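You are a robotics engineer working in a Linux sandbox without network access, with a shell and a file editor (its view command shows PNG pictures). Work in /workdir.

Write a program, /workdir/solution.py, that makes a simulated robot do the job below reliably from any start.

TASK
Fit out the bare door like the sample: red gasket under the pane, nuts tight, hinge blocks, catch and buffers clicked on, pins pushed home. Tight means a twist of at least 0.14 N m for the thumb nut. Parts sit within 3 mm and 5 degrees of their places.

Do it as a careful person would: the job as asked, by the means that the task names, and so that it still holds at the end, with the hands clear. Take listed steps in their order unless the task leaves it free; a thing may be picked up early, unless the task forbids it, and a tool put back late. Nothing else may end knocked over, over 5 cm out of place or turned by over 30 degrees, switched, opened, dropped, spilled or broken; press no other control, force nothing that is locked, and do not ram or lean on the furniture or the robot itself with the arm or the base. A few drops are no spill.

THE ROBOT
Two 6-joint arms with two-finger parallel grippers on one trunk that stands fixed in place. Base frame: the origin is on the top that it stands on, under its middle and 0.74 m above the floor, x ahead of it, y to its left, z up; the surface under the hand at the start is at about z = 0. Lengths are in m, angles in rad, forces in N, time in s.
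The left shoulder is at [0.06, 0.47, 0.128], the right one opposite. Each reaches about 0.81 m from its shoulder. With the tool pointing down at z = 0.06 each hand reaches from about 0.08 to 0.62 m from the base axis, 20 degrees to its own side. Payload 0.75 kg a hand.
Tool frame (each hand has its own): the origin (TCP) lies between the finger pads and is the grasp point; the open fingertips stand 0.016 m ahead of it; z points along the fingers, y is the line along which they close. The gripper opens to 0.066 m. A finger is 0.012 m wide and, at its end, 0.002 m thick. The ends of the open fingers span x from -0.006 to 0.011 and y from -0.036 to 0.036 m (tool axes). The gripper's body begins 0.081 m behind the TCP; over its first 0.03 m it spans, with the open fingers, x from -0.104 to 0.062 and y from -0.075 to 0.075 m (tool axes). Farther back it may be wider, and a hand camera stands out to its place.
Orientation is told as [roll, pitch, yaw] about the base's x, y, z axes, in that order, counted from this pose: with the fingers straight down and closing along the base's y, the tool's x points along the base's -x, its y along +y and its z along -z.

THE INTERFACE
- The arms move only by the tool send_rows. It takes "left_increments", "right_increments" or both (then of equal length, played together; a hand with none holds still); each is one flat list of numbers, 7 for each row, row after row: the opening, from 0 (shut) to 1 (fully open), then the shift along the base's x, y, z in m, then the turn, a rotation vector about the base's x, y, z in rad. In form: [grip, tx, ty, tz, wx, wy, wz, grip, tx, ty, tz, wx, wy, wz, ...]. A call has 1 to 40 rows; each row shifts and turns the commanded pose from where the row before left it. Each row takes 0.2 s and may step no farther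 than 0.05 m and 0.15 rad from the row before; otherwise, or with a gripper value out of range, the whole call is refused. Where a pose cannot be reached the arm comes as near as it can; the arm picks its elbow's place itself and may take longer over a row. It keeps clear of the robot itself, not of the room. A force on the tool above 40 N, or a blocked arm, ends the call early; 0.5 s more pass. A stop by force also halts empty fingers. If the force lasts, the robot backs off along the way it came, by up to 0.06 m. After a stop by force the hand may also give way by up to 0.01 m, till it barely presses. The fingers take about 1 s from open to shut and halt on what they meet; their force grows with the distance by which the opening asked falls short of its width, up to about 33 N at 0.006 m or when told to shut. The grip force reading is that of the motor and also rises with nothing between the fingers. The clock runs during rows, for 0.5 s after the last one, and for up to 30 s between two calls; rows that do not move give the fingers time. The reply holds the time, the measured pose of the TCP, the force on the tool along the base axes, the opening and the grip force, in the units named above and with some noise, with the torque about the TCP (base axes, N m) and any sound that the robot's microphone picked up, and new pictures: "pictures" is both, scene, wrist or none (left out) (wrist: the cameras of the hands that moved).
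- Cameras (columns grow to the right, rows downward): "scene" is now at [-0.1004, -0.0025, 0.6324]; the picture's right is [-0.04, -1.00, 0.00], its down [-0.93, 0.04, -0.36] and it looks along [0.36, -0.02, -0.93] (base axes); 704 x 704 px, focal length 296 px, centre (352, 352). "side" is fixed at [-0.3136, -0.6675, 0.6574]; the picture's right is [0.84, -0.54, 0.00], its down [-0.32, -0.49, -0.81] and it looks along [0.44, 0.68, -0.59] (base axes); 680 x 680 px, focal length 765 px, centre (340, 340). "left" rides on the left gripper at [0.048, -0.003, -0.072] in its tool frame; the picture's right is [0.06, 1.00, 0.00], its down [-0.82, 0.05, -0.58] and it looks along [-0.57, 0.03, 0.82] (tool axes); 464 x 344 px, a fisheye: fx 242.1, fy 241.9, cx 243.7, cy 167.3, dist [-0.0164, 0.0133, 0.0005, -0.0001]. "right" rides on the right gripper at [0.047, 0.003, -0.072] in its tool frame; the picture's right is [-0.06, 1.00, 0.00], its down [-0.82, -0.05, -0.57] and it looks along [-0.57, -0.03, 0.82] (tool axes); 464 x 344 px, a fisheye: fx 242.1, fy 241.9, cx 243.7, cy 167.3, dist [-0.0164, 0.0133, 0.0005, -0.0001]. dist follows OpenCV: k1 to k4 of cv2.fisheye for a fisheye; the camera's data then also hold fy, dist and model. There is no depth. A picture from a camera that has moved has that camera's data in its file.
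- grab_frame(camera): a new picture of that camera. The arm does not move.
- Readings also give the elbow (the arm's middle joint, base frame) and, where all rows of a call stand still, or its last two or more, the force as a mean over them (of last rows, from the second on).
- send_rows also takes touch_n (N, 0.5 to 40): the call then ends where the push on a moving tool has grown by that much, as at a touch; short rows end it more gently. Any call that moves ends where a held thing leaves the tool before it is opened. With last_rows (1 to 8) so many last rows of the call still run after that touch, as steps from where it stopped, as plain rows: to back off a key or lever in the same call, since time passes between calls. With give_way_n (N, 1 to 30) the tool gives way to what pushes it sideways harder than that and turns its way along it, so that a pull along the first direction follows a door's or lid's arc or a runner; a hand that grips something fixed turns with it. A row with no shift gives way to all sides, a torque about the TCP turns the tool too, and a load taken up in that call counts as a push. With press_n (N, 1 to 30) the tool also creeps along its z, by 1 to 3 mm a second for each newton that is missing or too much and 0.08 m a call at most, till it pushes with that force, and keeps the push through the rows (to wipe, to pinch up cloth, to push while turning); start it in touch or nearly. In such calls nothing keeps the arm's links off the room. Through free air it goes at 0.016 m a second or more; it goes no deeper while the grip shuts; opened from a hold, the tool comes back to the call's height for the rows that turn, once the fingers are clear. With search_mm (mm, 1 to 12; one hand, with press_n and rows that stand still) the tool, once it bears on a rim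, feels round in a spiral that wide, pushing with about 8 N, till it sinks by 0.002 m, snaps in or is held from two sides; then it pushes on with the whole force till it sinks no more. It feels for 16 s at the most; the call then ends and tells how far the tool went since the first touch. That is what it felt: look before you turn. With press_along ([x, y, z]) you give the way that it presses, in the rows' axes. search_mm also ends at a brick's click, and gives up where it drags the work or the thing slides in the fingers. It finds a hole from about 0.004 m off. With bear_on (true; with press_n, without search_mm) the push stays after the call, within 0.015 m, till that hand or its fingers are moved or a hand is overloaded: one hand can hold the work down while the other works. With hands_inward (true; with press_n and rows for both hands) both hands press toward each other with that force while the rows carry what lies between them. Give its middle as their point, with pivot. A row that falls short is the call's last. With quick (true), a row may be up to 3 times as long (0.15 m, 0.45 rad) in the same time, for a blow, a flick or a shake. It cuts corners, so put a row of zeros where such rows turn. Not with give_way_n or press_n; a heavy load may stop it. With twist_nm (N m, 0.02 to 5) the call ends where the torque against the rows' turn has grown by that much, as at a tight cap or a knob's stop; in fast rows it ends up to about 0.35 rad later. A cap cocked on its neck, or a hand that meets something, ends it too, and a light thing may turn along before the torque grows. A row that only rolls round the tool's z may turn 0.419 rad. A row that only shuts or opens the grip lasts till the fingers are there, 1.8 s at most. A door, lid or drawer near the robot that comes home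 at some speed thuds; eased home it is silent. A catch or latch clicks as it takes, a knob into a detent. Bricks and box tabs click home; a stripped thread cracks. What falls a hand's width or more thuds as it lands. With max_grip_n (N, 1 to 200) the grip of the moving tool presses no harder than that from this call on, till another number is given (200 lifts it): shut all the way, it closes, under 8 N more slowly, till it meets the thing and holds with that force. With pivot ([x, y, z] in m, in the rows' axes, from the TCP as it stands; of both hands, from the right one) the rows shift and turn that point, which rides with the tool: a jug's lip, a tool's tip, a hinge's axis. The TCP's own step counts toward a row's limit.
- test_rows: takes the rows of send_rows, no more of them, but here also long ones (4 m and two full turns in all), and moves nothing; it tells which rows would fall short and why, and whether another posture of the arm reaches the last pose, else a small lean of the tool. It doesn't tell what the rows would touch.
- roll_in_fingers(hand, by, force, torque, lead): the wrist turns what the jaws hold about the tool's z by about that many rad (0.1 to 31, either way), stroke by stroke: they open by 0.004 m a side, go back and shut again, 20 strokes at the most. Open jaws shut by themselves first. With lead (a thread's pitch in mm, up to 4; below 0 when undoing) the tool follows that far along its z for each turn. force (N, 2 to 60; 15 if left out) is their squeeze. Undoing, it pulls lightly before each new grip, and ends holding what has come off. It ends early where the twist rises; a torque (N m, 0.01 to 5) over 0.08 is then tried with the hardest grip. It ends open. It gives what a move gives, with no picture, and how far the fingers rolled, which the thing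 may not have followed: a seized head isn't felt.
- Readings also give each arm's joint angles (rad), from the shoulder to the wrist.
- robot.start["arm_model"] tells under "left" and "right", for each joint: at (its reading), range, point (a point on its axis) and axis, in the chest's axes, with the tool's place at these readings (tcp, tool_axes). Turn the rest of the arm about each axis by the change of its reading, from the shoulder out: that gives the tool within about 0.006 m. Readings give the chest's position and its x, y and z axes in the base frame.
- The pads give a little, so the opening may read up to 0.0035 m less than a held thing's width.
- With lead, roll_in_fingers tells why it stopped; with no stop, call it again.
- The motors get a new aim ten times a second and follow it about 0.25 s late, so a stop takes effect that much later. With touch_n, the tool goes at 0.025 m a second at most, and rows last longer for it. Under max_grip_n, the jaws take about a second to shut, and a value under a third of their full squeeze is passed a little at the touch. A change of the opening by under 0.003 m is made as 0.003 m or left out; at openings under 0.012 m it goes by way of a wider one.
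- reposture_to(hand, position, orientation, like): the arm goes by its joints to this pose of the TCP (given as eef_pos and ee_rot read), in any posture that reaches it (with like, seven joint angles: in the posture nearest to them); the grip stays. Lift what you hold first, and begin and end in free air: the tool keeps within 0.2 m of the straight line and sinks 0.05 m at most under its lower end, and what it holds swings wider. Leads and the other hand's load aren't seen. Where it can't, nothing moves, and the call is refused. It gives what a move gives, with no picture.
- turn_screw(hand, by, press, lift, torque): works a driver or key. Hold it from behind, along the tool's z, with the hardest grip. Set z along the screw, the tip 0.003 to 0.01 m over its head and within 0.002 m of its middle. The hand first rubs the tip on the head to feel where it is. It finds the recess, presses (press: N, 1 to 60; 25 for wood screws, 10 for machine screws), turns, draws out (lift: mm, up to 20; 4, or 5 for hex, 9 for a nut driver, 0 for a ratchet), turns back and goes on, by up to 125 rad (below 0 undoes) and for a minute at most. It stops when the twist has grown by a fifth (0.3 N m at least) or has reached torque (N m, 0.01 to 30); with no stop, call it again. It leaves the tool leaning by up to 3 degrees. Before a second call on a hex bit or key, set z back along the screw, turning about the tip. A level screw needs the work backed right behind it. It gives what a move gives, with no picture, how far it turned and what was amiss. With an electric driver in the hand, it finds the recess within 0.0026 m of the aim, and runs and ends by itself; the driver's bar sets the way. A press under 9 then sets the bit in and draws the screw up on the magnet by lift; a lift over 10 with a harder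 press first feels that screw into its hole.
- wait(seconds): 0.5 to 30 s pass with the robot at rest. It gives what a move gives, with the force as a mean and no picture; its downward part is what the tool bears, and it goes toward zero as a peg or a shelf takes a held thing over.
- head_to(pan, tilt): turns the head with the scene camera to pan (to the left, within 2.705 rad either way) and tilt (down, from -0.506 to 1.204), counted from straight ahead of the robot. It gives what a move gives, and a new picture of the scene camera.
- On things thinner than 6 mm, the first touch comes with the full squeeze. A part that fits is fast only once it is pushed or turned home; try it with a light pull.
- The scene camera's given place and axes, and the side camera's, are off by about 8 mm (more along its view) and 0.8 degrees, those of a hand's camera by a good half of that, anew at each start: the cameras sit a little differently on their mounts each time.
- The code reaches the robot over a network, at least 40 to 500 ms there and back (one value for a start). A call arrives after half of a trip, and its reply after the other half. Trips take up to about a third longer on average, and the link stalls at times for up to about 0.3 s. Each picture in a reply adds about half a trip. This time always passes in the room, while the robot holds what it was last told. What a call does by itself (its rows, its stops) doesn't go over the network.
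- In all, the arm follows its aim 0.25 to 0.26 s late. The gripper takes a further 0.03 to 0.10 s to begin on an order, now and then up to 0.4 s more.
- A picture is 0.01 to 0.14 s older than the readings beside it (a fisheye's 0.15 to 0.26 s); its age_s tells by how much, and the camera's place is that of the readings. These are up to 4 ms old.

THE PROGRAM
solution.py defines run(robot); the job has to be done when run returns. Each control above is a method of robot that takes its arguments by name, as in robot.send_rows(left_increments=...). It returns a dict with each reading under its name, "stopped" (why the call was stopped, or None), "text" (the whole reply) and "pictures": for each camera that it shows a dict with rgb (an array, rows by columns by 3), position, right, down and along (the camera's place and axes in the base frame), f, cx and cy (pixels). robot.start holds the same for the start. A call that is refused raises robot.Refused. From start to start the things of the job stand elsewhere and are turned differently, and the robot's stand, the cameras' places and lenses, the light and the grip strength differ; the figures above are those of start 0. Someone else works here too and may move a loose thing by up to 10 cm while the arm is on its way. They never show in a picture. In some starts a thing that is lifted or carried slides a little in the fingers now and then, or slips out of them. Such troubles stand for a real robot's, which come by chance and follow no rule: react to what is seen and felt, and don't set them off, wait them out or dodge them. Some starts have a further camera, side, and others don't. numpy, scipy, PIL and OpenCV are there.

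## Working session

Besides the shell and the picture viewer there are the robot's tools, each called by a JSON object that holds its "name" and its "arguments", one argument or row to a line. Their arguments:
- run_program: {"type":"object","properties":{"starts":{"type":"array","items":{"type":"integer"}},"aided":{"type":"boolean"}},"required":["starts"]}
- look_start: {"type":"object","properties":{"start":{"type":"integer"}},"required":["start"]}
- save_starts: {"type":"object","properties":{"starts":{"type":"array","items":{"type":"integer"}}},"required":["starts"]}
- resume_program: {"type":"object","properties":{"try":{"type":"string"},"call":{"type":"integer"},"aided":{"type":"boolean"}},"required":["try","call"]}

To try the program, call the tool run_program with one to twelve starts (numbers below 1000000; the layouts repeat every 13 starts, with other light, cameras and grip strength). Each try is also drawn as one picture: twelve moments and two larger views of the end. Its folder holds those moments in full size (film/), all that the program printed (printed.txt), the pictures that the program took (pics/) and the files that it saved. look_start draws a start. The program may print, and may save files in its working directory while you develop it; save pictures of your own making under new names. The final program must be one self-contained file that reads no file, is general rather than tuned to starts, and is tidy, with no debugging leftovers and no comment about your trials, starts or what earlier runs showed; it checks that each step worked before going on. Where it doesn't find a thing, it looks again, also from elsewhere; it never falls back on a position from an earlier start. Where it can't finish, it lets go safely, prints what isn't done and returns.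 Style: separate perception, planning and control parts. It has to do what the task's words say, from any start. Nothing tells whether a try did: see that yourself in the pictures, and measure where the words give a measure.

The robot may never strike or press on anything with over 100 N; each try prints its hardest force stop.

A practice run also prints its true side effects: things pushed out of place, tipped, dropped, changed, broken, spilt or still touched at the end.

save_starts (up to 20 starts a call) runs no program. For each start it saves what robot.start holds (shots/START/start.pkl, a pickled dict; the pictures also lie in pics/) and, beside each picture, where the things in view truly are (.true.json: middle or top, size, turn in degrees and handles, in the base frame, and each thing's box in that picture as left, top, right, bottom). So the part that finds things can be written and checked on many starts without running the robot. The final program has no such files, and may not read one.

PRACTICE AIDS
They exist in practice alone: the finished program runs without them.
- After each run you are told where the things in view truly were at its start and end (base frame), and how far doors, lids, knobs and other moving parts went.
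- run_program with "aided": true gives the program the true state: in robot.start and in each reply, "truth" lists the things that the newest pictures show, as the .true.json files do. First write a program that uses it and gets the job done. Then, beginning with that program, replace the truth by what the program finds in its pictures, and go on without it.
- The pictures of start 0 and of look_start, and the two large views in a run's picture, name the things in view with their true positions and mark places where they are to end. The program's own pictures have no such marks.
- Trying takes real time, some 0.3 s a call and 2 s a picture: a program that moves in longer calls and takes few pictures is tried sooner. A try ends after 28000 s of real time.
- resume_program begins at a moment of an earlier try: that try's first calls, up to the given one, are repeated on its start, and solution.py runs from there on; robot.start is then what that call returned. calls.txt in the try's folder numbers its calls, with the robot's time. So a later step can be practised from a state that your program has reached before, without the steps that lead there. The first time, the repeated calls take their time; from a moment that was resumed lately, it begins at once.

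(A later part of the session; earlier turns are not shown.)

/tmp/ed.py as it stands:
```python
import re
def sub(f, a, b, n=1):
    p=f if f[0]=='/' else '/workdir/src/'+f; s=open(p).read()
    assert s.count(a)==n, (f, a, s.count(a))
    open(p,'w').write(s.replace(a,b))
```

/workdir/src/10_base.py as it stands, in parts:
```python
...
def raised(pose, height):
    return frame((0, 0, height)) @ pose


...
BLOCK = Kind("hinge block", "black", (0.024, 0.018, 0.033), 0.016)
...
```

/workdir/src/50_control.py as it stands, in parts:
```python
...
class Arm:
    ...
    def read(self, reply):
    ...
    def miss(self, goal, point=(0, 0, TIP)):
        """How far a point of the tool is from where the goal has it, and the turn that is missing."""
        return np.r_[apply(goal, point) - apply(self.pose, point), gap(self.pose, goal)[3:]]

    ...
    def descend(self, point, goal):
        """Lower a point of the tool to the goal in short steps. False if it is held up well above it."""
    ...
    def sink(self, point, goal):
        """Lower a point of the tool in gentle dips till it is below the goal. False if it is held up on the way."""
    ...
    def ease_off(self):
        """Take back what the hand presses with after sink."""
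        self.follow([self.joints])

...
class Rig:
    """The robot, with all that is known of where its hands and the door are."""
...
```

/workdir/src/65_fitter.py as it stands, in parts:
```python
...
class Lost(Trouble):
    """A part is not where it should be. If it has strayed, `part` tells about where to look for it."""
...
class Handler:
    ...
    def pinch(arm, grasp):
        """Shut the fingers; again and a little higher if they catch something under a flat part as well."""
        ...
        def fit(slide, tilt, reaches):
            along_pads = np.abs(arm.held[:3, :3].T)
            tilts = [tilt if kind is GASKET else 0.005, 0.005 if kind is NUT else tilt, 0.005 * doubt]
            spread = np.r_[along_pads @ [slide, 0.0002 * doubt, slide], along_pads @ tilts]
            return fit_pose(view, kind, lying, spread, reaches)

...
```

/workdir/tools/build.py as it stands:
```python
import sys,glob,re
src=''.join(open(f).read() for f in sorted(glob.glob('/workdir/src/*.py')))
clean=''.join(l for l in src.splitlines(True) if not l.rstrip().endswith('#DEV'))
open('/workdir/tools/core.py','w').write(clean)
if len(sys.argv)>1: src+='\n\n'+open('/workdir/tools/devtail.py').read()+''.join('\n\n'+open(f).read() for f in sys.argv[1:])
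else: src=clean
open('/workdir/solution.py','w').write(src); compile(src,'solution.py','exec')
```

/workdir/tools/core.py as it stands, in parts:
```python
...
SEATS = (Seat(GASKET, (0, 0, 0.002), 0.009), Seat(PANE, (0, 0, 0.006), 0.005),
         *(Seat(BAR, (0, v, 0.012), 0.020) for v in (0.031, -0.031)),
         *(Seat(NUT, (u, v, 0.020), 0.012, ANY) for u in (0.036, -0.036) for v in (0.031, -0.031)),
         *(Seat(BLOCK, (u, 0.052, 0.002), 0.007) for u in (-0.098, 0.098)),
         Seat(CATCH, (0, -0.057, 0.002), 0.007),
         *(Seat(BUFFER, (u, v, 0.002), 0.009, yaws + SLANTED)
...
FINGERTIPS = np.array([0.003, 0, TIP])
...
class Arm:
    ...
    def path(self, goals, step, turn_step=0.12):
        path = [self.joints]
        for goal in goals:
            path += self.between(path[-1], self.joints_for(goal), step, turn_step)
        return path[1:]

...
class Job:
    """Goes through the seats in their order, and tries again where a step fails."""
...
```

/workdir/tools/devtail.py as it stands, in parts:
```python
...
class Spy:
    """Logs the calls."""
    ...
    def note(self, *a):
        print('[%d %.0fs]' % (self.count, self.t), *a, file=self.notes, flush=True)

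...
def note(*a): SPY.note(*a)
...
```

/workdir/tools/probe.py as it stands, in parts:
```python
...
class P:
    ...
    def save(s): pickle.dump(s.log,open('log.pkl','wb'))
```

View /workdir/runs/041_start190/film.png

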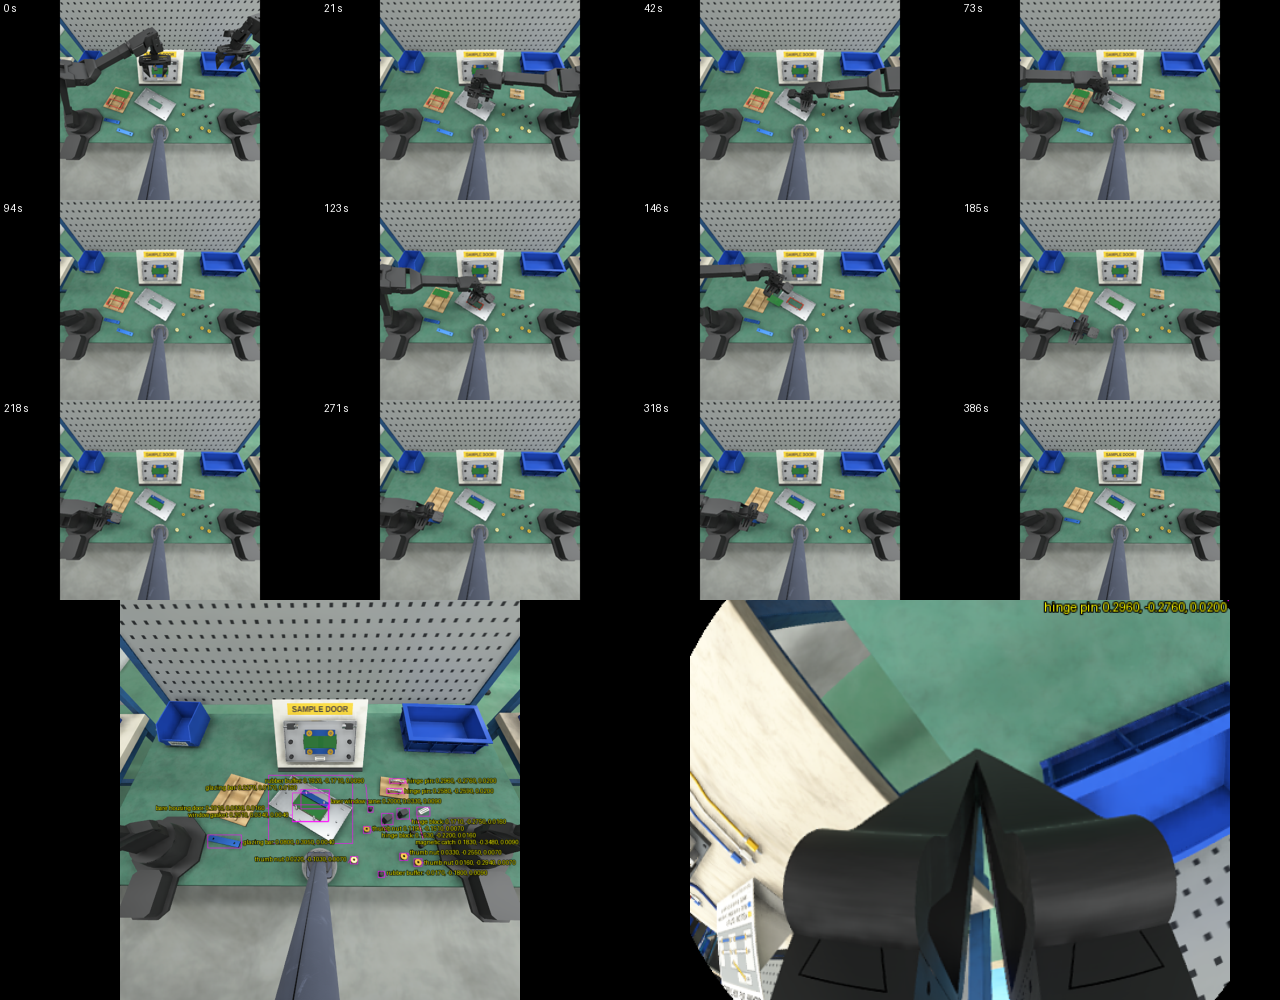

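```bash
cd /workdir; grep -n "class Handler" src/*.py; sed -n '/^class Handler/,/^class [A-Z]/p' src/*.py | head -260
```

```text
src/65_fitter.py:15:class Handler:
class Handler:
    """Picks parts up, watches them in the hand and sets them down."""

    # Offsets, along and across, at which a part is tried on its guides, one after the other.
    TRIALS = [(0, 0)] * 3 + [(radius * np.cos(angle), radius * np.sin(angle))
                             for radius, count in ((0.0011, 6), (0.002, 7))
                             for angle in 2 * np.pi * 0.43 * np.arange(count)]
    DEPTH = 0.0035      # a part that gets so far below the top of its guides has gone in

    def __init__(self, rig, lookout):
        self.rig, self.lookout, self.calibration = rig, lookout, rig.calibration
        self.stand = lookout.bench.stand
        self.failed = []        # tool poses at which no part came into the hand
        self.origin = None      # the held part as it lay on level ground

    def close_in(self, arm, part):
        """Bring the open hand over a part, following it if it is moved. Gives the part and the grasp."""
        kind = part.kind
        for attempt in range(4):
            arm.opening, place = FULL_OPENING, part.pose[:3, 3]
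            plan = plan_grasp(arm, self.stand, part, self.failed, height=0.11)
            view = arm.look(*plan[1]) if plan else None
            part = view and self.lookout.recognise(arm, view, part)
            if not part:
                view, part = self.lookout.look_for(arm, kind, place)
            if not part:
                raise Lost(f"the {kind.name} is not where it was seen")
            plan = plan_grasp(arm, self.stand, part, self.failed, view)
            if not plan:
                raise Trouble(f"the {kind.name} is out of the {arm.side} hand's reach")
            grasp, route = plan
            note('  grasp turn %.0f lean %.1f at %.0f %.0f crowd %.2f' % (np.degrees(grasp.turn), grasp.lean, grasp.along * 1e3, grasp.across * 1e3, crowding(view, self.calibration.door, part, grasp)), len(route))  #DEV
            arm.opening, goal = grasp.opening, part.pose @ grasp.tool
            self.failed.append(goal)
            above = hover(goal, goal[2, 3] + max(kind.size[2] - kind.tips + 0.012, 0.025))
            found = self.lookout.locate(arm, arm.look(*route, above), part)
            if found or (attempt and part.astray):      # on the door, the hand's shadow may hide it
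                return found or part, grasp
        raise Lost(f"the {kind.name} cannot be made out")

    def take(self, arm, part):
        self.rig.other(arm).park()
        self.rig.robot.tag = 'take ' + part.kind.name; note('TAKE', arm.side, part.kind.name, part.pose[:3, 3] * 1e3)  #DEV
        part, grasp = self.close_in(arm, part)
        kind, goal = part.kind, raised(part.pose @ grasp.tool, arm.overhang)
        arm.aim(goal, FINGERTIPS, (0.018 if part.astray else 0.005) * UP)
        if not (arm.descend(FINGERTIPS, goal) and self.pinch(arm, grasp)):
            raise Lost(f"the fingers do not get round the {kind.name}", part)
        note('  gripped w %.1f' % (arm.width * 1e3), 'miss', arm.miss(goal) * 1e3, 'F', arm.force)  #DEV
        planned = inverse(replace(grasp, skew=0).tool)
        arm.held = nudged(planned, gap(planned, inverse(arm.pose) @ part.pose) * [1, 0, 1, 0, 1, 0])
        if kind.round:
            arm.held = arm.held @ flat(0, 0, 0, grasp.turn)
        arm.grasp = grasp
        self.draw_out(arm)
        if not self.origin or not (part.astray or (kind in SHEETS and not grasp.final)):
            self.origin = replace(part, pose=arm.pose @ arm.held)
        self.lookout.bench.forget(part)
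        view = arm.look(*arm.rising(), step=0.02)
        self.check_hold(arm, view, doubt=10 if part.astray else 4)
        self.failed.pop()

    @staticmethod
    def pinch(arm, grasp):
        """Shut the fingers; again and a little higher if they catch something under a flat part as well."""
        for _ in range(3):
            arm.grip(0)
            note('  pinch w %.1f' % (arm.width * 1e3))  #DEV
            if grasp.kind not in SHEETS or arm.width < grasp.width + 0.001:
                return True
            arm.grip(grasp.opening)
            arm.steer(FINGERTIPS, raised(arm.pose, 0.002))
        return False

    @staticmethod
    def draw_out(arm):
        """Slide the held part out from under the arm's foot, where it might catch on the way up."""
        axis, corners = arm.chain.shoulder[:2], apply(arm.pose @ arm.held, np.vstack(arm.grasp.kind.bodies))
        depth = FOOT.size[0] / 2 + 0.005 - length(corners[:, :2] - axis).min()
        out = frame((*depth * unit(arm.pose[:2, 3] - axis), 0.002)) @ arm.pose
        if depth > 0.02 and arm.can_move(out):
            arm.move(out, step=0.008)
            note('  DRAWN OUT %.0f' % (depth * 1e3), arm.miss(out) * 1e3, 'F', arm.force)  #DEV

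    def check_hold(self, arm, view, doubt=1):
        """See that the part is still in the hand, and how it lies there."""
        def fit(slide, tilt, reaches):
            along_pads = np.abs(arm.held[:3, :3].T)
            tilts = [tilt if kind is GASKET else 0.005, 0.005 if kind is NUT else tilt, 0.005 * doubt]
            spread = np.r_[along_pads @ [slide, 0.0002 * doubt, slide], along_pads @ tilts]
            return fit_pose(view, kind, lying, spread, reaches)

        kind, lying = arm.grasp.kind, arm.pose @ arm.held
        still, slid = fit(0.00025 * doubt, 0.005 * doubt, (4, 3, 2)), fit(0.004, 0.15, (14, 7, 4, 2))
        note('  held', *('| %s %s' % (' '.join(fs(f).split(' ', 4)[:4]), f.values * 1e3 if f else '') for f in (still, slid)), 'w %.1f' % (arm.width * 1e3))  #DEV
        if arm.width < min(0.6 * arm.grasp.width, arm.grasp.width - 0.004):
            arm.grasp = None
            ground = "steel" if on_door(self.calibration.door, lying[:3, 3]) else "mat"
            below = flat(*lying[:2, 3], 0, yaw_of(lying)) @ kind.lying_on(ground)
            raise Lost(f"the {kind.name} has left the hand", Part(kind, below, ground))
        margin = 0.08
        if on_door(self.calibration.door, lying[:3, 3], 0.03):  # shadows there mislead, and it is as pale as the catch
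            margin = np.inf if kind is CATCH else 0.3
        if slid and slid.share > 0.8 and (not still or still.surprise > 25 or slid.share > still.share + margin):
            note('  SLID')  #DEV
            arm.held = arm.held @ nudged(np.eye(4), slid.values)
        elif still and still.share > 0.8:
            arm.held = arm.held @ nudged(np.eye(4), still.values)

    def goal(self, arm, pose):
        """The tool's pose that has the held part at a pose in the door's frame."""
        return self.calibration.door @ pose @ inverse(arm.held)

    def short_of(self, arm, pose):
        """The held part's place in the frame of its seat."""
        return (inverse(self.calibration.door @ pose) @ arm.pose @ arm.held)[:3, 3]

    def present(self, arm, seat, short):
        """Bring the part to a shift short of its seat, looking at the door and at the part. Gives the seat's pose."""
        self.rig.robot.tag = 'place ' + seat.kind.name; note('PLACE', arm.side, seat)  #DEV
        for _ in range(3):
            plan = plan_seating(arm, self.stand, self.calibration.door, seat, arm.held)
            if not plan:
                raise Trouble(f"the {arm.side} hand cannot get there")
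            pose = seat.pose(plan[0])
            near = pose @ frame(short)
            if self.glance(arm, *plan[1][:-1], hover(self.goal(arm, near))) and self.glance(arm, self.goal(arm, near)):
                return pose
            self.lookout.find_door(arm)
        raise Trouble("the door cannot be made out")

    def glance(self, arm, *goals):
        view = arm.look(*goals, step=0.03 if len(goals) > 1 else 0.015)
        seen = self.lookout.see_door(arm, view)
        self.check_hold(arm, view)
        return seen

    def enter(self, arm, seat, pose):
        """Lower the part onto its guides, trying beside the spot until it goes in."""
        depth, stops = min(0.45 * seat.entry, self.DEPTH), []
        self.rig.sounds.clear()
        for number, trial in enumerate(self.TRIALS):
            if number % 5 == 1:
                self.calibration.doubt(self.calibration.DOOR, 0.001, 0.01)
                self.glance(arm, self.goal(arm, raised(pose, seat.entry + 0.01)))
            if number == 2 and seat.kind not in (GASKET, PANE):
                self.feel_guides(arm, seat, pose, max(stops))
            foot, rim = arm.held[:3, 3], self.goal(arm, pose @ frame((*trial, seat.entry)))
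            if number < 3 or number % 5 == 1:
                arm.aim(rim, foot, 0.003 * UP)
            else:
                arm.steer(foot, raised(rim, 0.003))
            entered = arm.sink(foot, raised(rim, -depth))
            note('  enter', np.array(trial) * 1e3, 'at', self.short_of(arm, pose) * 1e3, 'tilt', arm.miss(rim)[3:] * 1e3, 'F', arm.force)  #DEV
            if entered or self.rig.heard("snap"):
                return
            stops.append(self.short_of(arm, pose)[2])
        raise Trouble("it does not go in")

    def feel_guides(self, arm, seat, pose, stop):
        """Learn how far from the camera the part truly hangs, by the height at which the top of its guides stops it.

        If it has only stuck lower than that so far, it is first set down well beside the spot."""
        foot = arm.held[:3, 3]
        arm.move(raised(arm.pose, 0.012), step=0.006)
        if stop < seat.entry - 0.0015:
            top = self.goal(arm, frame((0, -0.0045 * np.sign(seat.place[1] + 1e-6), seat.entry)) @ pose)
            arm.aim(top, foot, 0.008 * UP)
            stop = seat.entry if arm.sink(foot, raised(top, -0.005)) else max(stop, self.short_of(arm, pose)[2])
            arm.move(raised(arm.pose, 0.012), step=0.006)
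        sight = foot - self.calibration.mount(arm.side)[:3, 3]
        note('  FELT error %.1f' % ((stop + 0.0005 - seat.entry) * 1e3))  #DEV
        arm.held = frame(sight / sight[2] * (stop + 0.0005 - seat.entry)) @ arm.held

    def lower(self, arm, pose):
        """Lower the part until it rests."""
        for _ in range(8):
            height = self.short_of(arm, pose)[2]
            arm.move(self.goal(arm, raised(pose, max(height - 0.007, -0.002))), step=0.003)
            note('  lower', self.short_of(arm, pose) * 1e3, 'F', arm.force)  #DEV
            now = self.short_of(arm, pose)[2]
            if now < 0 or arm.force[2] > 18 or (height - now < 0.001 and (height < 0.004 or arm.force[2] > 8)):
                break
        if arm.force[2] > 18:
            arm.press(5)

    @staticmethod
    def release(arm, spare=0.008):
        opening, arm.grasp = arm.grasp.width + spare, None
        arm.grip(opening)

    def look_over(self, arm, seat):
        """Bring the empty hand to above a seat, and look down at the door."""
        here, door = arm.pose, self.calibration.door
        route = [raised(here, 0.02)] * int(here[2, 3] < 0.07) + [arm.lifted(0.09)]
        if length(apply(door, seat.place)[:2] - here[:2, 3]) > 0.06:
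            plan = plan_seating(arm, self.stand, door, seat, inverse(Grasp(seat.kind).tool))
            if not plan:
                raise Trouble(f"the {arm.side} hand cannot get there")
            arm.move(*plan[1])
            route = [arm.lifted(0.09)]
        return self.lookout.look_at_door(arm, *route, step=0.012)

    def pass_on(self, arm, taker):
        """Lay the part on the pane for the taker. Gives it as it lies there."""
        kind, plan = arm.grasp.kind, plan_passing(arm, taker, self.stand, self.calibration.door)
        if not plan:
            self.failed.append(self.origin.pose @ arm.grasp.tool)
            raise Trouble(f"the {arm.side} hand cannot lay it on the pane")
        self.lower(arm, self.present(arm, plan[0], (0, 0, 0.026)))
        lying = arm.pose @ arm.held
        self.release(arm, 0.01)
        arm.move(*arm.rising(), step=0.012)
        return Part(kind, flat(*lying[:2, 3], 0, yaw_of(lying)) @ kind.lying_on("green"), "green")

    def draw_door(self, arm, seat):
        """Draw the door away from the mast, with shut fingers against its far glazing bar."""
        self.rig.other(arm).park()
        door = self.calibration.door
        plan = plan_drawing(arm, self.stand, door, seat)
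        if plan:
            goal, route = plan
            note('DRAW', arm.side, door[:2, 3] * 1e3, np.degrees(yaw_of(door)))  #DEV
            arm.opening = 0
            arm.move(*route, raised(goal, 0.02))
            arm.aim(goal, FINGERTIPS, 0.005 * UP)
            arm.steer(FINGERTIPS, goal)
            drawn, eased = (frame(way * door[:3, 1]) @ goal for way in (0.03, 0.012))
            for _ in range(2):      # the soft arm gets only part of the way at first
                arm.move(drawn, step=0.005)
            note('  drawn', arm.miss(drawn) * 1e3, 'F', arm.force)  #DEV
            arm.move(eased, raised(eased, 0.02), step=0.008)
            arm.opening = FULL_OPENING
            self.lookout.find_door(arm)
            note('  door now', self.calibration.door[:2, 3] * 1e3, np.degrees(yaw_of(self.calibration.door)))  #DEV

    def put_back(self, arm):
        """Lay the part down where it was taken from, or else below the hand. Gives it as it lay there."""
        goal = self.origin.pose @ inverse(arm.held)
        route = plan_route(arm, self.stand, goal, arm.opening)
        if route:
            arm.move(*route, hover(goal, goal[2, 3] + 0.015))
            arm.aim(goal, FINGERTIPS, 0.005 * UP)
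        else:
            goal = raised(arm.pose, apply(arm.grasp.tool, FINGERTIPS)[2] - apply(arm.pose, FINGERTIPS)[2])
            arm.move(raised(goal, 0.035), step=0.01)
        arm.sink(FINGERTIPS, raised(goal, 0.001))
        self.release(arm)
        arm.move(*arm.rising(), step=0.012)
        return self.origin


# ======================================================================================================
# Control: fitting the parts
#
# Each way of fitting has two steps: put, which leaves the held part on its seat, and finish, which makes
# it fast and checks it, and may be repeated.
# ======================================================================================================

class Laying(Handler):
```

```bash
cd /workdir; cat > /tmp/m.py <<'EOF'
from PIL import Image, ImageDraw
import glob, os
fs=sorted(glob.glob('/workdir/runs/041_start190/pics/*_left.png'))
fs=[f for f in fs if int(os.path.basename(f)[:3])>=140][:20]
W,H=348,258
im=Image.new('RGB',(W*5,H*4))
for i,f in enumerate(fs):
    p=Image.open(f).convert('RGB').resize((W,H)); ImageDraw.Draw(p).text((3,3),os.path.basename(f),fill=(255,255,0))
    im.paste(p,((i%5)*W,(i//5)*H))
im.save('/workdir/view/m190.png')
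EOF
./py /tmp/m.py
```

```text
(no output)
```

View /workdir/view/m190.png

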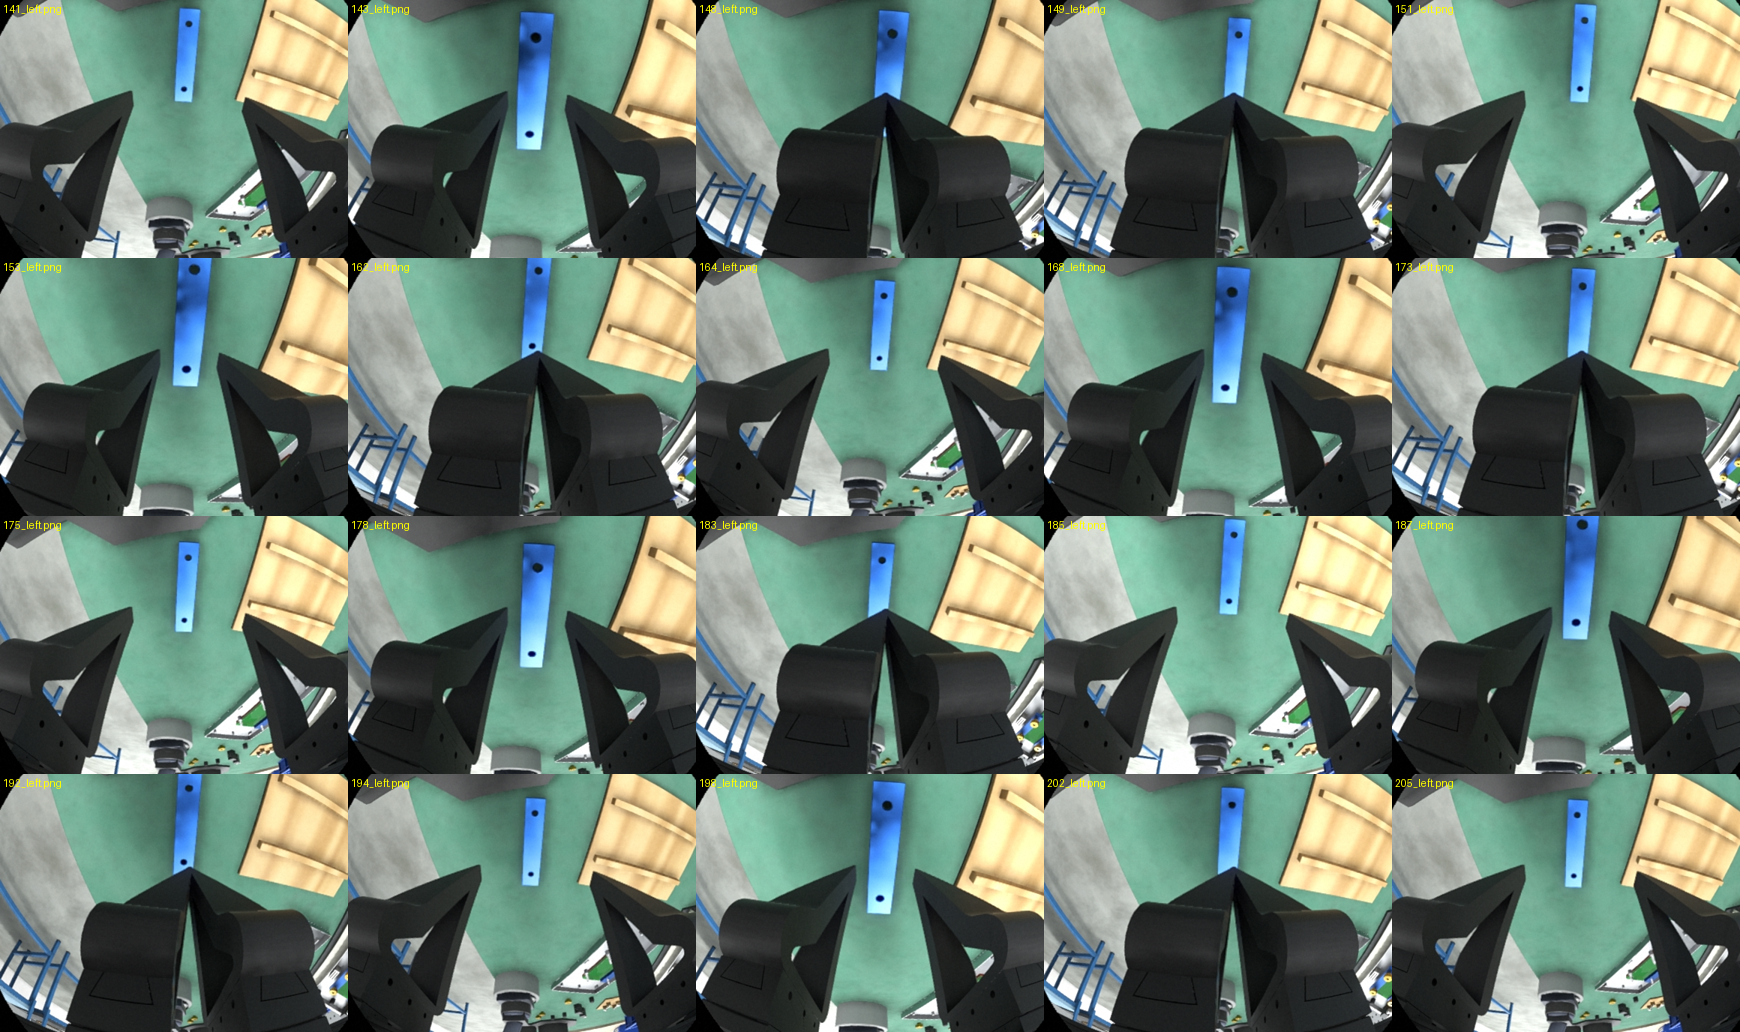

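```bash
cd /workdir; grep -n "def descend" -A28 src/50_control.py; grep -n "def sink" -A24 src/50_control.py; grep -n "def steer" -A24 src/50_control.py; grep -n "overhang" src/*.py | cut -c1-190; grep -n "^BAR\|^NUT\|^PANE\|^GASKET\|^PIN\|^BUFFER\|^CATCH\|^BLOCK" -A3 src/*.py | cut -c1-200; cat exp/j3.py; ls -t exp | head
```

```text
207:    def descend(self, point, goal):
208-        """Lower a point of the tool to the goal in short steps. False if it is held up well above it."""
209-        height, owed = -self.miss(goal, point)[2], 0.0
210-        for _ in range(7):
211-            aim = height - 0.006 if height > 0.009 else 0.0
212-            self.steer(point, raised(goal, aim))
213-            height = -self.miss(goal, point)[2]
214-            owed += height - aim
215-            note('    descend %.1f' % (height * 1e3), 'F', self.force)  #DEV
216-            held_up = height > aim and self.force[2] > (5 if owed > 0.01 else 12)
217-            if -0.0015 < height < 0.001 or held_up or owed > 0.02:
218-                break
219-        return height < 0.004
220-
221-    def sink(self, point, goal):
222-        """Lower a point of the tool in gentle dips till it is below the goal. False if it is held up on the way."""
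223-        radius = length(self.pose[:2, 3] - self.chain.shoulder[:2])
224-        dip = np.clip(0.0035 * (radius / 0.35) ** 2, 0.003, 0.007)
225-        heights, excess = [-self.miss(goal, point)[2]], 0.0
226-        while heights[-1] > 0:
227-            self.steer(point, raised(goal, heights[-1] - dip))
228-            heights.append(-self.miss(goal, point)[2])
229-            share = (heights[-2] - heights[-1]) / dip
230-            excess = excess + self.lag * np.eye(6)[1] if share < 0.7 else 0.0
231-            note('    dip %.1f: %.2f' % (dip * 1e3, share), self.miss(goal, point)[:3] * -1e3, 'F', self.force)  #DEV
232-            if (share < 0.35 and len(heights) > 2) or self.force[2] > 20:
233-                break
234-        self.slack = self.slack + excess
235-        return heights[-1] <= 0
221:    def sink(self, point, goal):
222-        """Lower a point of the tool in gentle dips till it is below the goal. False if it is held up on the way."""
223-        radius = length(self.pose[:2, 3] - self.chain.shoulder[:2])
224-        dip = np.clip(0.0035 * (radius / 0.35) ** 2, 0.003, 0.007)
225-        heights, excess = [-self.miss(goal, point)[2]], 0.0
226-        while heights[-1] > 0:
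227-            self.steer(point, raised(goal, heights[-1] - dip))
228-            heights.append(-self.miss(goal, point)[2])
229-            share = (heights[-2] - heights[-1]) / dip
230-            excess = excess + self.lag * np.eye(6)[1] if share < 0.7 else 0.0
231-            note('    dip %.1f: %.2f' % (dip * 1e3, share), self.miss(goal, point)[:3] * -1e3, 'F', self.force)  #DEV
232-            if (share < 0.35 and len(heights) > 2) or self.force[2] > 20:
233-                break
234-        self.slack = self.slack + excess
235-        return heights[-1] <= 0
236-
237-    def ease_off(self):
238-        """Take back what the hand presses with after sink."""
239-        self.follow([self.joints])
240-
241-    def touch(self, goal):
242-        """Set the shut fingers down on what lies at the goal."""
243-        self.aim(goal, FINGERTIPS, 0.005 * UP)
244-        return not self.sink(FINGERTIPS, raised(goal, -0.005))
245-
197:    def steer(self, point, *goals):
198-        """Bring a point of the tool through nearby goals with the fine joints alone."""
199-        path = [self.joints]
200-        for goal in goals:
201-            miss = self.miss(goal, point)
202-            joints = self.joints + self.fine_turns(miss[:3], miss[5], point)[0]
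203-            count = int(np.abs(joints - path[-1])[[1, 4]].max() / 0.009) + 1
204-            path += list(np.linspace(path[-1], joints, count + 1)[1:])
205-        return self.follow(path[1:], still=1)
206-
207-    def descend(self, point, goal):
208-        """Lower a point of the tool to the goal in short steps. False if it is held up well above it."""
209-        height, owed = -self.miss(goal, point)[2], 0.0
210-        for _ in range(7):
211-            aim = height - 0.006 if height > 0.009 else 0.0
212-            self.steer(point, raised(goal, aim))
213-            height = -self.miss(goal, point)[2]
214-            owed += height - aim
215-            note('    descend %.1f' % (height * 1e3), 'F', self.force)  #DEV
216-            held_up = height > aim and self.force[2] > (5 if owed > 0.01 else 12)
217-            if -0.0015 < height < 0.001 or held_up or owed > 0.02:
218-                break
219-        return height < 0.004
220-
221-    def sink(self, point, goal):
src/40_plan.py:235:    tips = (0.1 * seat.place[0], 0.008, GROUNDS["green"] + 0.002 + arm.overhang)
src/50_control.py:20:        self.overhang = 0.0             # how much farther the fingertips reach than they seem to
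src/60_skills.py:64:                arm.overhang = -arm.miss(goal())[2]
src/60_skills.py:65:            note('OVERHANG', arm.side, '%.1f' % (arm.overhang * 1e3))  #DEV
src/65_fitter.py:59:        kind, goal = part.kind, raised(part.pose @ grasp.tool, arm.overhang)
src/65_fitter.py:332:            top = apply(self.calibration.door @ seat.pose(), (0, 0, seat.kind.size[2] + arm.overhang))
src/65_fitter.py:399:        def say(text): note('  ', text, (inverse(self.calibration.door @ seat.pose()) @ arm.pose @ frame((0, 0, TIP)))[:3, 3] * 1e3 - [0, 0, arm.overhang * 1e3], 'lean',
src/65_fitter.py:453:        place = apply(self.calibration.door, seat.place) + UP * (height + self.lift + arm.overhang)
src/65_fitter.py:536:            goal = raised(self.calibration.door @ inverse(door) @ plan[0], arm.overhang)
src/65_fitter.py:608:            pose = self.calibration.door @ seat.pose() @ flat(-0.036 - self.shortfall, 0, arm.overhang)
src/10_base.py:204:PIN_HEAD, PIN_TIP = 0.012, 0.044    # a pin's frame lies under the middle of its head, x toward its tip
src/10_base.py:205:PIN_DROOP = 0.08                    # the tilt of a pin that lies on a flat ground
src/10_base.py:206:PIN_BEVEL = 0.001                   # so much of each of its ends does not show as chrome
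src/10_base.py:207:PIN_SHAFT, GASKET_WALL = 0.0054, 0.006
src/10_base.py-208-
src/10_base.py:209:GASKET = Kind("gasket", "red", (0.116, 0.052, 0.004), 0.0003, rest=0.016)
src/10_base.py:210:PANE = Kind("pane", "green", (0.116, 0.052, 0.006), 0.002, rest=0.016)
src/10_base.py:211:BAR = Kind("glazing bar", "blue", (0.104, 0.020, 0.008), 0.002)
src/10_base.py:212:NUT = Kind("thumb nut", "brass", (0.020, 0.020, 0.014), 0.004, round=True, layers=((1, 0.95), (1, 1)))
src/10_base.py:213:BLOCK = Kind("hinge block", "black", (0.024, 0.018, 0.033), 0.016)
src/10_base.py:214:CATCH = Kind("catch", "white", (0.036, 0.014, 0.018), 0.006)
src/10_base.py:215:BUFFER = Kind("buffer", "black", (0.015, 0.015, 0.018), 0.007, round=True, layers=((1, 0), (1, 0.8), (0.8, 1)))
src/10_base.py:216:PIN = Kind("hinge pin", "chrome", (0.050, 0.012, 0.012), 0.001, rest=0.014)
src/10_base.py-217-KINDS = (GASKET, PANE, BAR, NUT, BLOCK, CATCH, BUFFER, PIN)
src/10_base.py-218-SHEETS = (GASKET, PANE, BAR)
src/10_base.py-219-FOOT = Kind("foot of an arm", "black", (0.216, 0.216, 0.012), 0, round=True)    # it hides what gets under it
--
src/40_plan.py:43:PIN_GRIP = 0.015            # from the middle of a pin's head to that of the fingertips
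src/40_plan.py-44-
src/40_plan.py-45-# Points on the widest parts of the hand, in the tool frame: its rail, its bracket and its camera.
src/40_plan.py-46-HULL = 1e-3 * np.array([[x, y, -81] for x in (-30, 16, 62) for y in (-75, -38, 0, 38, 75)]
real_run = run


def run(robot):
    global SPY
    SPY = Spy(robot)
    try:
        real_run(SPY)
        SPY.grab_frame(camera="scene")
    except Exception:
        note(traceback.format_exc())
    note('END')
k9.py
k8.py
r1.py
k7.py
k6.py
resume.py
k5.py
k4.py
k3.py
k2.py
```

```bash
cd /workdir; cat exp/resume.py exp/r1.py exp/k9.py; sed -n 1,80p src/60_skills.py
```

```text
def resumed(robot, run, call, done):
    """A Job as it stood after this call of an earlier try."""
    global SPY
    import glob
    L = []; f = open(f'/workdir/runs/{run}/log.pkl', 'rb')
    while True:
        try: L.append(pickle.load(f))
        except Exception: break
    files = sorted(glob.glob(f'/workdir/runs/{run}/pics/*.png'), key=lambda p: int(os.path.basename(p).split('_')[0]))
    by, cnt = {}, {}
    for p in files: by.setdefault(os.path.basename(p)[:-4].split('_')[1], []).append(p)
    scenes = []
    for e in L:
        for k, v in e['r']['pictures'].items():
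            i = cnt.get(k, 0); cnt[k] = i + 1
            if e['n'] == 0 or (k == 'scene' and not scenes):
                v['rgb'] = cv2.imread(by[k][i])[..., ::-1]
                if e['n']: scenes.append(v)
    now = robot.start
    SPY = Spy(robot); SPY.start = L[0]['r']
    rig = Rig(SPY); SPY.rig = rig
    pre = L[call + 1]['pre']; c = rig.calibration
    last = next(e['r'] for e in L[call::-1] if 'left_eef_pos' in e['r'])
    notes = open(f'/workdir/runs/{run}/notes.txt').read()
    kinds = {k.name: k for k in KINDS}
    for arm in rig.arms:
        arm.joints = None; arm.read(now if 'left_eef_pos' in now else last); arm.slack = pre['slack'][arm.side]
        arm.overhang = float(re.search(r'OVERHANG %s (\S+)' % arm.side, notes).group(1)) / 1e3
        arm.axis = arm.chain.pose(arm.joints + arm.slack + arm.SAG)[:3, 2]
        arm.opening = FULL_OPENING * next(e['kw'][arm.side + '_increments'][-7] for e in L[call::-1] if e['name'] == 'send_rows' and arm.side + '_increments' in e['kw'])
        if pre['held'][arm.side]:
            arm.grasp, arm.held = Grasp(kinds[pre['held'][arm.side][0]]), pre['held'][arm.side][1]
    c.state, c.covariance, c.window_open = pre['state'].copy(), pre['cov'].copy(), pre['window']
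    rig.done = [SEATS[i] for i in done]
    first = next(e['pre'] for e in L if e.get('tag', '').startswith('take'))
    lookout = Lookout.__new__(Lookout); lookout.rig, lookout.calibration = rig, c
    lookout.bench = Bench(scenes[0], flat(*first['state'][38:40], 0, first['state'][40]), [arm.chain.foot for arm in rig.arms])
    job = Job.__new__(Job); job.rig, job.calibration, job.lookout = rig, c, lookout
    job.handler, job.wanted, job.misses = None, None, []
    return job


def guarded(body):
    def run(robot):
        try:
            body(robot)
        except Exception:
            note(traceback.format_exc())
        note('END')
    return run
@guarded
def run(robot):
    if START == 140:
        job = resumed(robot, '033_start140', 417, range(7))
        job.TRIES = 6
        job.lookout.bench.parts = []
        job.fit(SEATS[7])
    else:
        job = resumed(robot, '033_start147', 1081, range(12))
        job.TRIES = 5
        job.lookout.bench.parts = []
        job.fit(SEATS[12])
def body(robot):
    global SPY
    SPY = Spy(robot)
    rig = Rig(SPY); SPY.rig = rig
    tour = Lookout.tour
    Lookout.tour = lambda self, arm: arm.side == "left" and tour(self, arm)
    job = Job(rig)
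    arm = rig.arms[1]
    job.handler = h = Laying(rig, job.lookout)
    bar = max((p for p in job.lookout.bench.parts if p.kind is BAR), key=lambda p: p.pose[1, 3])
    h.take(arm, bar)
    note('ORIGIN', h.origin.pose[:3, 3] * 1e3, 'PASS', bool(plan_passing(arm, arm, h.stand, rig.calibration.door)))
    true = h.origin
    h.origin = replace(true, pose=raised(true.pose, -0.05))
    h.put_back(arm)
    h.take(arm, true)
    note('ORIGIN', h.origin.pose[:3, 3] * 1e3, arm.grasp.final)


def run(robot):
    try:
        body(robot)
    except Exception:
        note(traceback.format_exc())
    note('END')


# ======================================================================================================
# Control: looking about
# ======================================================================================================

class Lookout:
    """Takes the cameras to where they see the door and the parts."""

    # Places (ahead, to the arm's side, up) and turns from which a hand learns where it truly is.
    TOUR = ((0, 0.05, 0.10, -1.4), (-0.02, 0.03, 0.11, -2.8), (0, 0.07, 0.08, 1.3), (0.03, 0.09, 0.07, 0),
            (-0.02, 0.04, 0.07, -0.7))
    # Places on each side of the bench over which a lost part is looked for.
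    SWEEP = ((0.06, 0.1), (0.02, 0.26), (0.18, 0.22), (0.32, 0.2), (0.26, 0.38))

    def __init__(self, rig):
        self.rig, self.calibration = rig, rig.calibration
        for arm in rig.arms:
            arm.park()
        picture = self.scene()
        self.door_from_scene(View(picture))
        for arm in rig.arms:
            self.tour(arm)
        self.bench = Bench(picture, self.calibration.door, [arm.chain.foot for arm in rig.arms])

    def scene(self):
        return self.rig.robot.grab_frame(camera="scene")["pictures"]["scene"]

    def door_from_scene(self, view):
        door, score = search_door(view, (0.2, 0), (0.2, 0.25), np.radians(np.arange(-180, 0, 3)))
        note('scene door', score, door[:2, 3] * 1e3, np.degrees(yaw_of(door)))  #DEV
        self.calibration.assume(self.calibration.DOOR, door, 0.01, 0.06)

    def over_door(self, arm, ahead, aside, height, yaw):
        side, shoulder = np.sign(arm.chain.shoulder[1]), arm.chain.shoulder[:2]
        offset = self.calibration.door[:2, 3] + [ahead, side * aside] - shoulder
        return hand_pose(*(shoulder + unit(offset) * min(length(offset), 0.53)), height, side * yaw)

    def tour(self, arm):
        view = arm.look(self.over_door(arm, 0, 0.04, 0.15, 0))
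        self.calibration.learn_fingers(view, arm.side, arm.width)
        view.pose = self.calibration.camera(arm.side, arm.joints)
        if not self.search_door(arm, view):
            self.find_door(arm)
        for place in self.TOUR:
            goal = self.over_door(arm, *place)
            if arm.can_follow([goal], arm.opening):
                self.see_door(arm, arm.look(goal), (16, 8, 4, 3))
        self.feel_floor(arm)
        arm.park()

    def feel_floor(self, arm):
        """Touch the door's floor, to learn how far the fingertips truly reach."""
        def goal():
            spot = min(apply(self.calibration.door, [(u, 0.02, FLOOR_Z) for u in (-0.08, 0.08)]),
                       key=lambda place: length(place - arm.chain.shoulder))
            return hand_pose(*spot, arm.heading(spot)) @ frame(-FINGERTIPS)

        arm.opening = 0.04
        above = hover(goal())
        if arm.can_follow([above, goal()], 0) and self.see_door(arm, arm.look(above, raised(goal(), 0.03))):
            arm.grip(0)
            if arm.touch(raised(goal(), 0.002)):
                arm.overhang = -arm.miss(goal())[2]
            note('OVERHANG', arm.side, '%.1f' % (arm.overhang * 1e3))  #DEV
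            arm.move(raised(goal(), 0.025), step=0.01)

    def see_door(self, arm, view, reaches=(8, 4, 3)):
        """Sharpen the door's pose from a hand's picture. False if the door is not where it was."""
        before = inverse(self.calibration.door) @ arm.pose  #DEV
        open_view = view.without(arm.grasp.kind, arm.pose @ arm.held) if arm.grasp else view
        fit = self.calibration.learn_door(open_view, arm.side, arm.joints, reaches)
        note('  door', 'ok' if fit else 'REJECTED', fs(self.calibration.last), gap(before, inverse(self.calibration.door) @ arm.pose) * 1e3)  #DEV
        view.pose = self.calibration.camera(arm.side, arm.joints)
        return fit is not None

    def look_at_door(self, arm, *goals, **options):
        """Move, and take a picture by which the door, that may have been pushed a little, is placed anew."""
        view = arm.look(*goals, **options)
        self.calibration.doubt(self.calibration.DOOR, 0.002, 0.015)
```

```bash
cd /workdir; cat > /tmp/e2.py <<'EOF'
exec(open('/tmp/ed.py').read())
sub('65_fitter.py', "        self.origin = None      # the held part as it lay on level ground\n",
    "        self.empty = 0          # how often in a row the shut fingers came up without the part\n"
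    "        self.origin = None      # the held part as it lay on level ground\n")
sub('65_fitter.py', """        if not (arm.descend(FINGERTIPS, goal) and self.pinch(arm, grasp)):
            raise Lost(f"the fingers do not get round the {kind.name}", part)
""", """        down = arm.descend(FINGERTIPS, goal)
        if down and self.empty > 1:
            part = replace(part, pose=raised(part.pose, -self.reach_lower(arm, goal, kind)))
        if not (down and self.pinch(arm, grasp)):
            raise Lost(f"the fingers do not get round the {kind.name}", part)
        self.empty += 1
""")
sub('65_fitter.py', """        self.failed.pop()

""", """        self.failed.pop()
        self.empty = 0

    def reach_lower(self, arm, goal, kind):
        \"\"\"Feel for the ground under a part that the fingers keep missing. Gives how much lower than seen it lies.\"\"\"
        depth = min(0.003 * (self.empty - 1), 0.012)
        if not arm.sink(FINGERTIPS, raised(goal, -depth)):
            depth = arm.miss(goal, FINGERTIPS)[2] - kind.tips * (kind is not BLOCK)
            arm.ease_off()
        note('  LOWER %.1f' % (depth * 1e3), arm.miss(goal, FINGERTIPS) * 1e3, 'F', arm.force)  #DEV
        return max(depth, 0.0)

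""")
EOF
python3 /tmp/e2.py
cat > exp/k10.py <<'EOF'
def body(robot):
    global SPY
    SPY = Spy(robot)
    rig = Rig(SPY); SPY.rig = rig
    job = Job(rig)
    job.TRIES = 8
    for seat in SEATS[:4]:
        job.fit(seat)


def run(robot):
    try:
        body(robot)
    except Exception:
        note(traceback.format_exc())
    note('END')
EOF
grep -n "class Kind" -A16 src/10_base.py; grep -n "def miss" -A8 src/50_control.py; python3 tools/build.py exp/k10.py
```

```text
169:class Kind:
170-    """A kind of part. Its frame lies in the middle of its foot, with x along its length."""
171-    name: str
172-    paint: str
173-    size: tuple
174-    tips: float             # how far above its foot the fingertips stand when they hold it
175-    rest: float = 0.0       # the height of its foot on its wooden rack, if it has one
176-    round: bool = False
177-    layers: tuple = ((1, 0), (1, 1))    # the scale and the relative height of the sections that show
178-
179-    @property
180-    def bodies(self):
181-        """The corners of the convex bodies that make up its outline."""
182-        half, height = np.array(self.size[:2]) / 2, self.size[2]
183-        angles = np.linspace(0, 2 * np.pi, 32, endpoint=False)
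184-        circle = np.c_[np.cos(angles), np.sin(angles)]
185-        if self is PIN:
175:    def miss(self, goal, point=(0, 0, TIP)):
176-        """How far a point of the tool is from where the goal has it, and the turn that is missing."""
177-        return np.r_[apply(goal, point) - apply(self.pose, point), gap(self.pose, goal)[3:]]
178-
179-    def fine_turns(self, shift, yaw, point):
180-        """The fine joints' turns that shift a point of the tool and turn it about the upright; the lean caused."""
181-        pose, jacobian = self.chain.walk(self.joints)
182-        rates = np.vstack([jacobian[:3] + np.cross(jacobian[3:].T, pose[:3, :3] @ point).T, jacobian[5]])
183-        change = np.zeros(6)
```

{"name": "run_program", "arguments": {
  "starts": [190],
  "aided": true
}}

```text
start 190: the program ran to its end; ended at 260 s after 150 calls; force stops 0; side effects: none; picture: runs/042_start190/film.png
truly, at the start (base frame, m): bare housing door middle [0.201, 0.033, 0.016], turned -122.0 degrees; window gasket middle [0.194, 0.303, 0.018], turned -108.0 degrees; laser window pane middle [0.273, 0.277, 0.019], turned -108.0 degrees; glazing bar middle [0.01, 0.211, 0.004], turned -107.0 degrees; glazing bar middle [0.077, 0.305, 0.004], turned -102.0 degrees; hinge pin middle [0.258, -0.259, 0.02], turned 86.0 degrees; hinge pin middle [0.296, -0.276, 0.02], turned 74.0 degrees; thumb nut middle [0.022, -0.103, 0.007], turned -103.0 degrees; thumb nut middle [0.119, -0.151, 0.007], turned -70.0 degrees; thumb nut middle [0.033, -0.255, 0.007], turned -81.0 degrees; thumb nut middle [0.016, -0.294, 0.007], turned -91.0 degrees; hinge block middle [0.153, -0.22, 0.016], turned -57.0 degrees; hinge block middle [0.171, -0.275, 0.016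], turned -67.0 degrees; magnetic catch middle [0.183, -0.348, 0.009], turned -64.0 degrees; rubber buffer middle [0.192, -0.171, 0.009], turned -74.0 degrees; rubber buffer middle [-0.017, -0.18, 0.009], turned -113.0 degrees
truly, at the end (base frame, m): bare housing door middle [0.201, 0.034, 0.016], turned -122.0 degrees; window gasket middle [0.201, 0.034, 0.004], turned -122.0 degrees; laser window pane middle [0.201, 0.034, 0.009], turned -122.0 degrees; glazing bar middle [0.226, 0.017, 0.016], turned -122.0 degrees; glazing bar middle [0.174, 0.049, 0.016], turned -122.0 degrees; hinge pin middle [0.258, -0.259, 0.02], turned 86.0 degrees; hinge pin middle [0.296, -0.276, 0.02], turned 74.0 degrees; thumb nut middle [0.022, -0.103, 0.007], turned -103.0 degrees; thumb nut middle [0.119, -0.151, 0.007], turned -70.0 degrees; thumb nut middle [0.033, -0.255, 0.007], turned -81.0 degrees; thumb nut middle [0.016, -0.294, 0.007], turned -91.0 degrees; hinge block middle [0.153, -0.22, 0.016], turned -57.0 degrees; hinge block middle [0.171, -0.275, 0.016], turned -67.0 degrees; magnetic catch middle [0.183, -0.348, 0.009], turned -64.0 degrees; rubber buffer middle [0.192, -0.171, 0.009], turned -74.0 degrees; rubber buffer middle [-0.017, -0.18, 0.009], turned -113.0 degrees
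The glazing bar at (0, -31) mm on the door: the glazing bar has left the hand.
The glazing bar at (0, -31) mm on the door: the glazing bar has left the hand.
The glazing bar at (0, -31) mm on the door: the glazing bar has left the hand.
```

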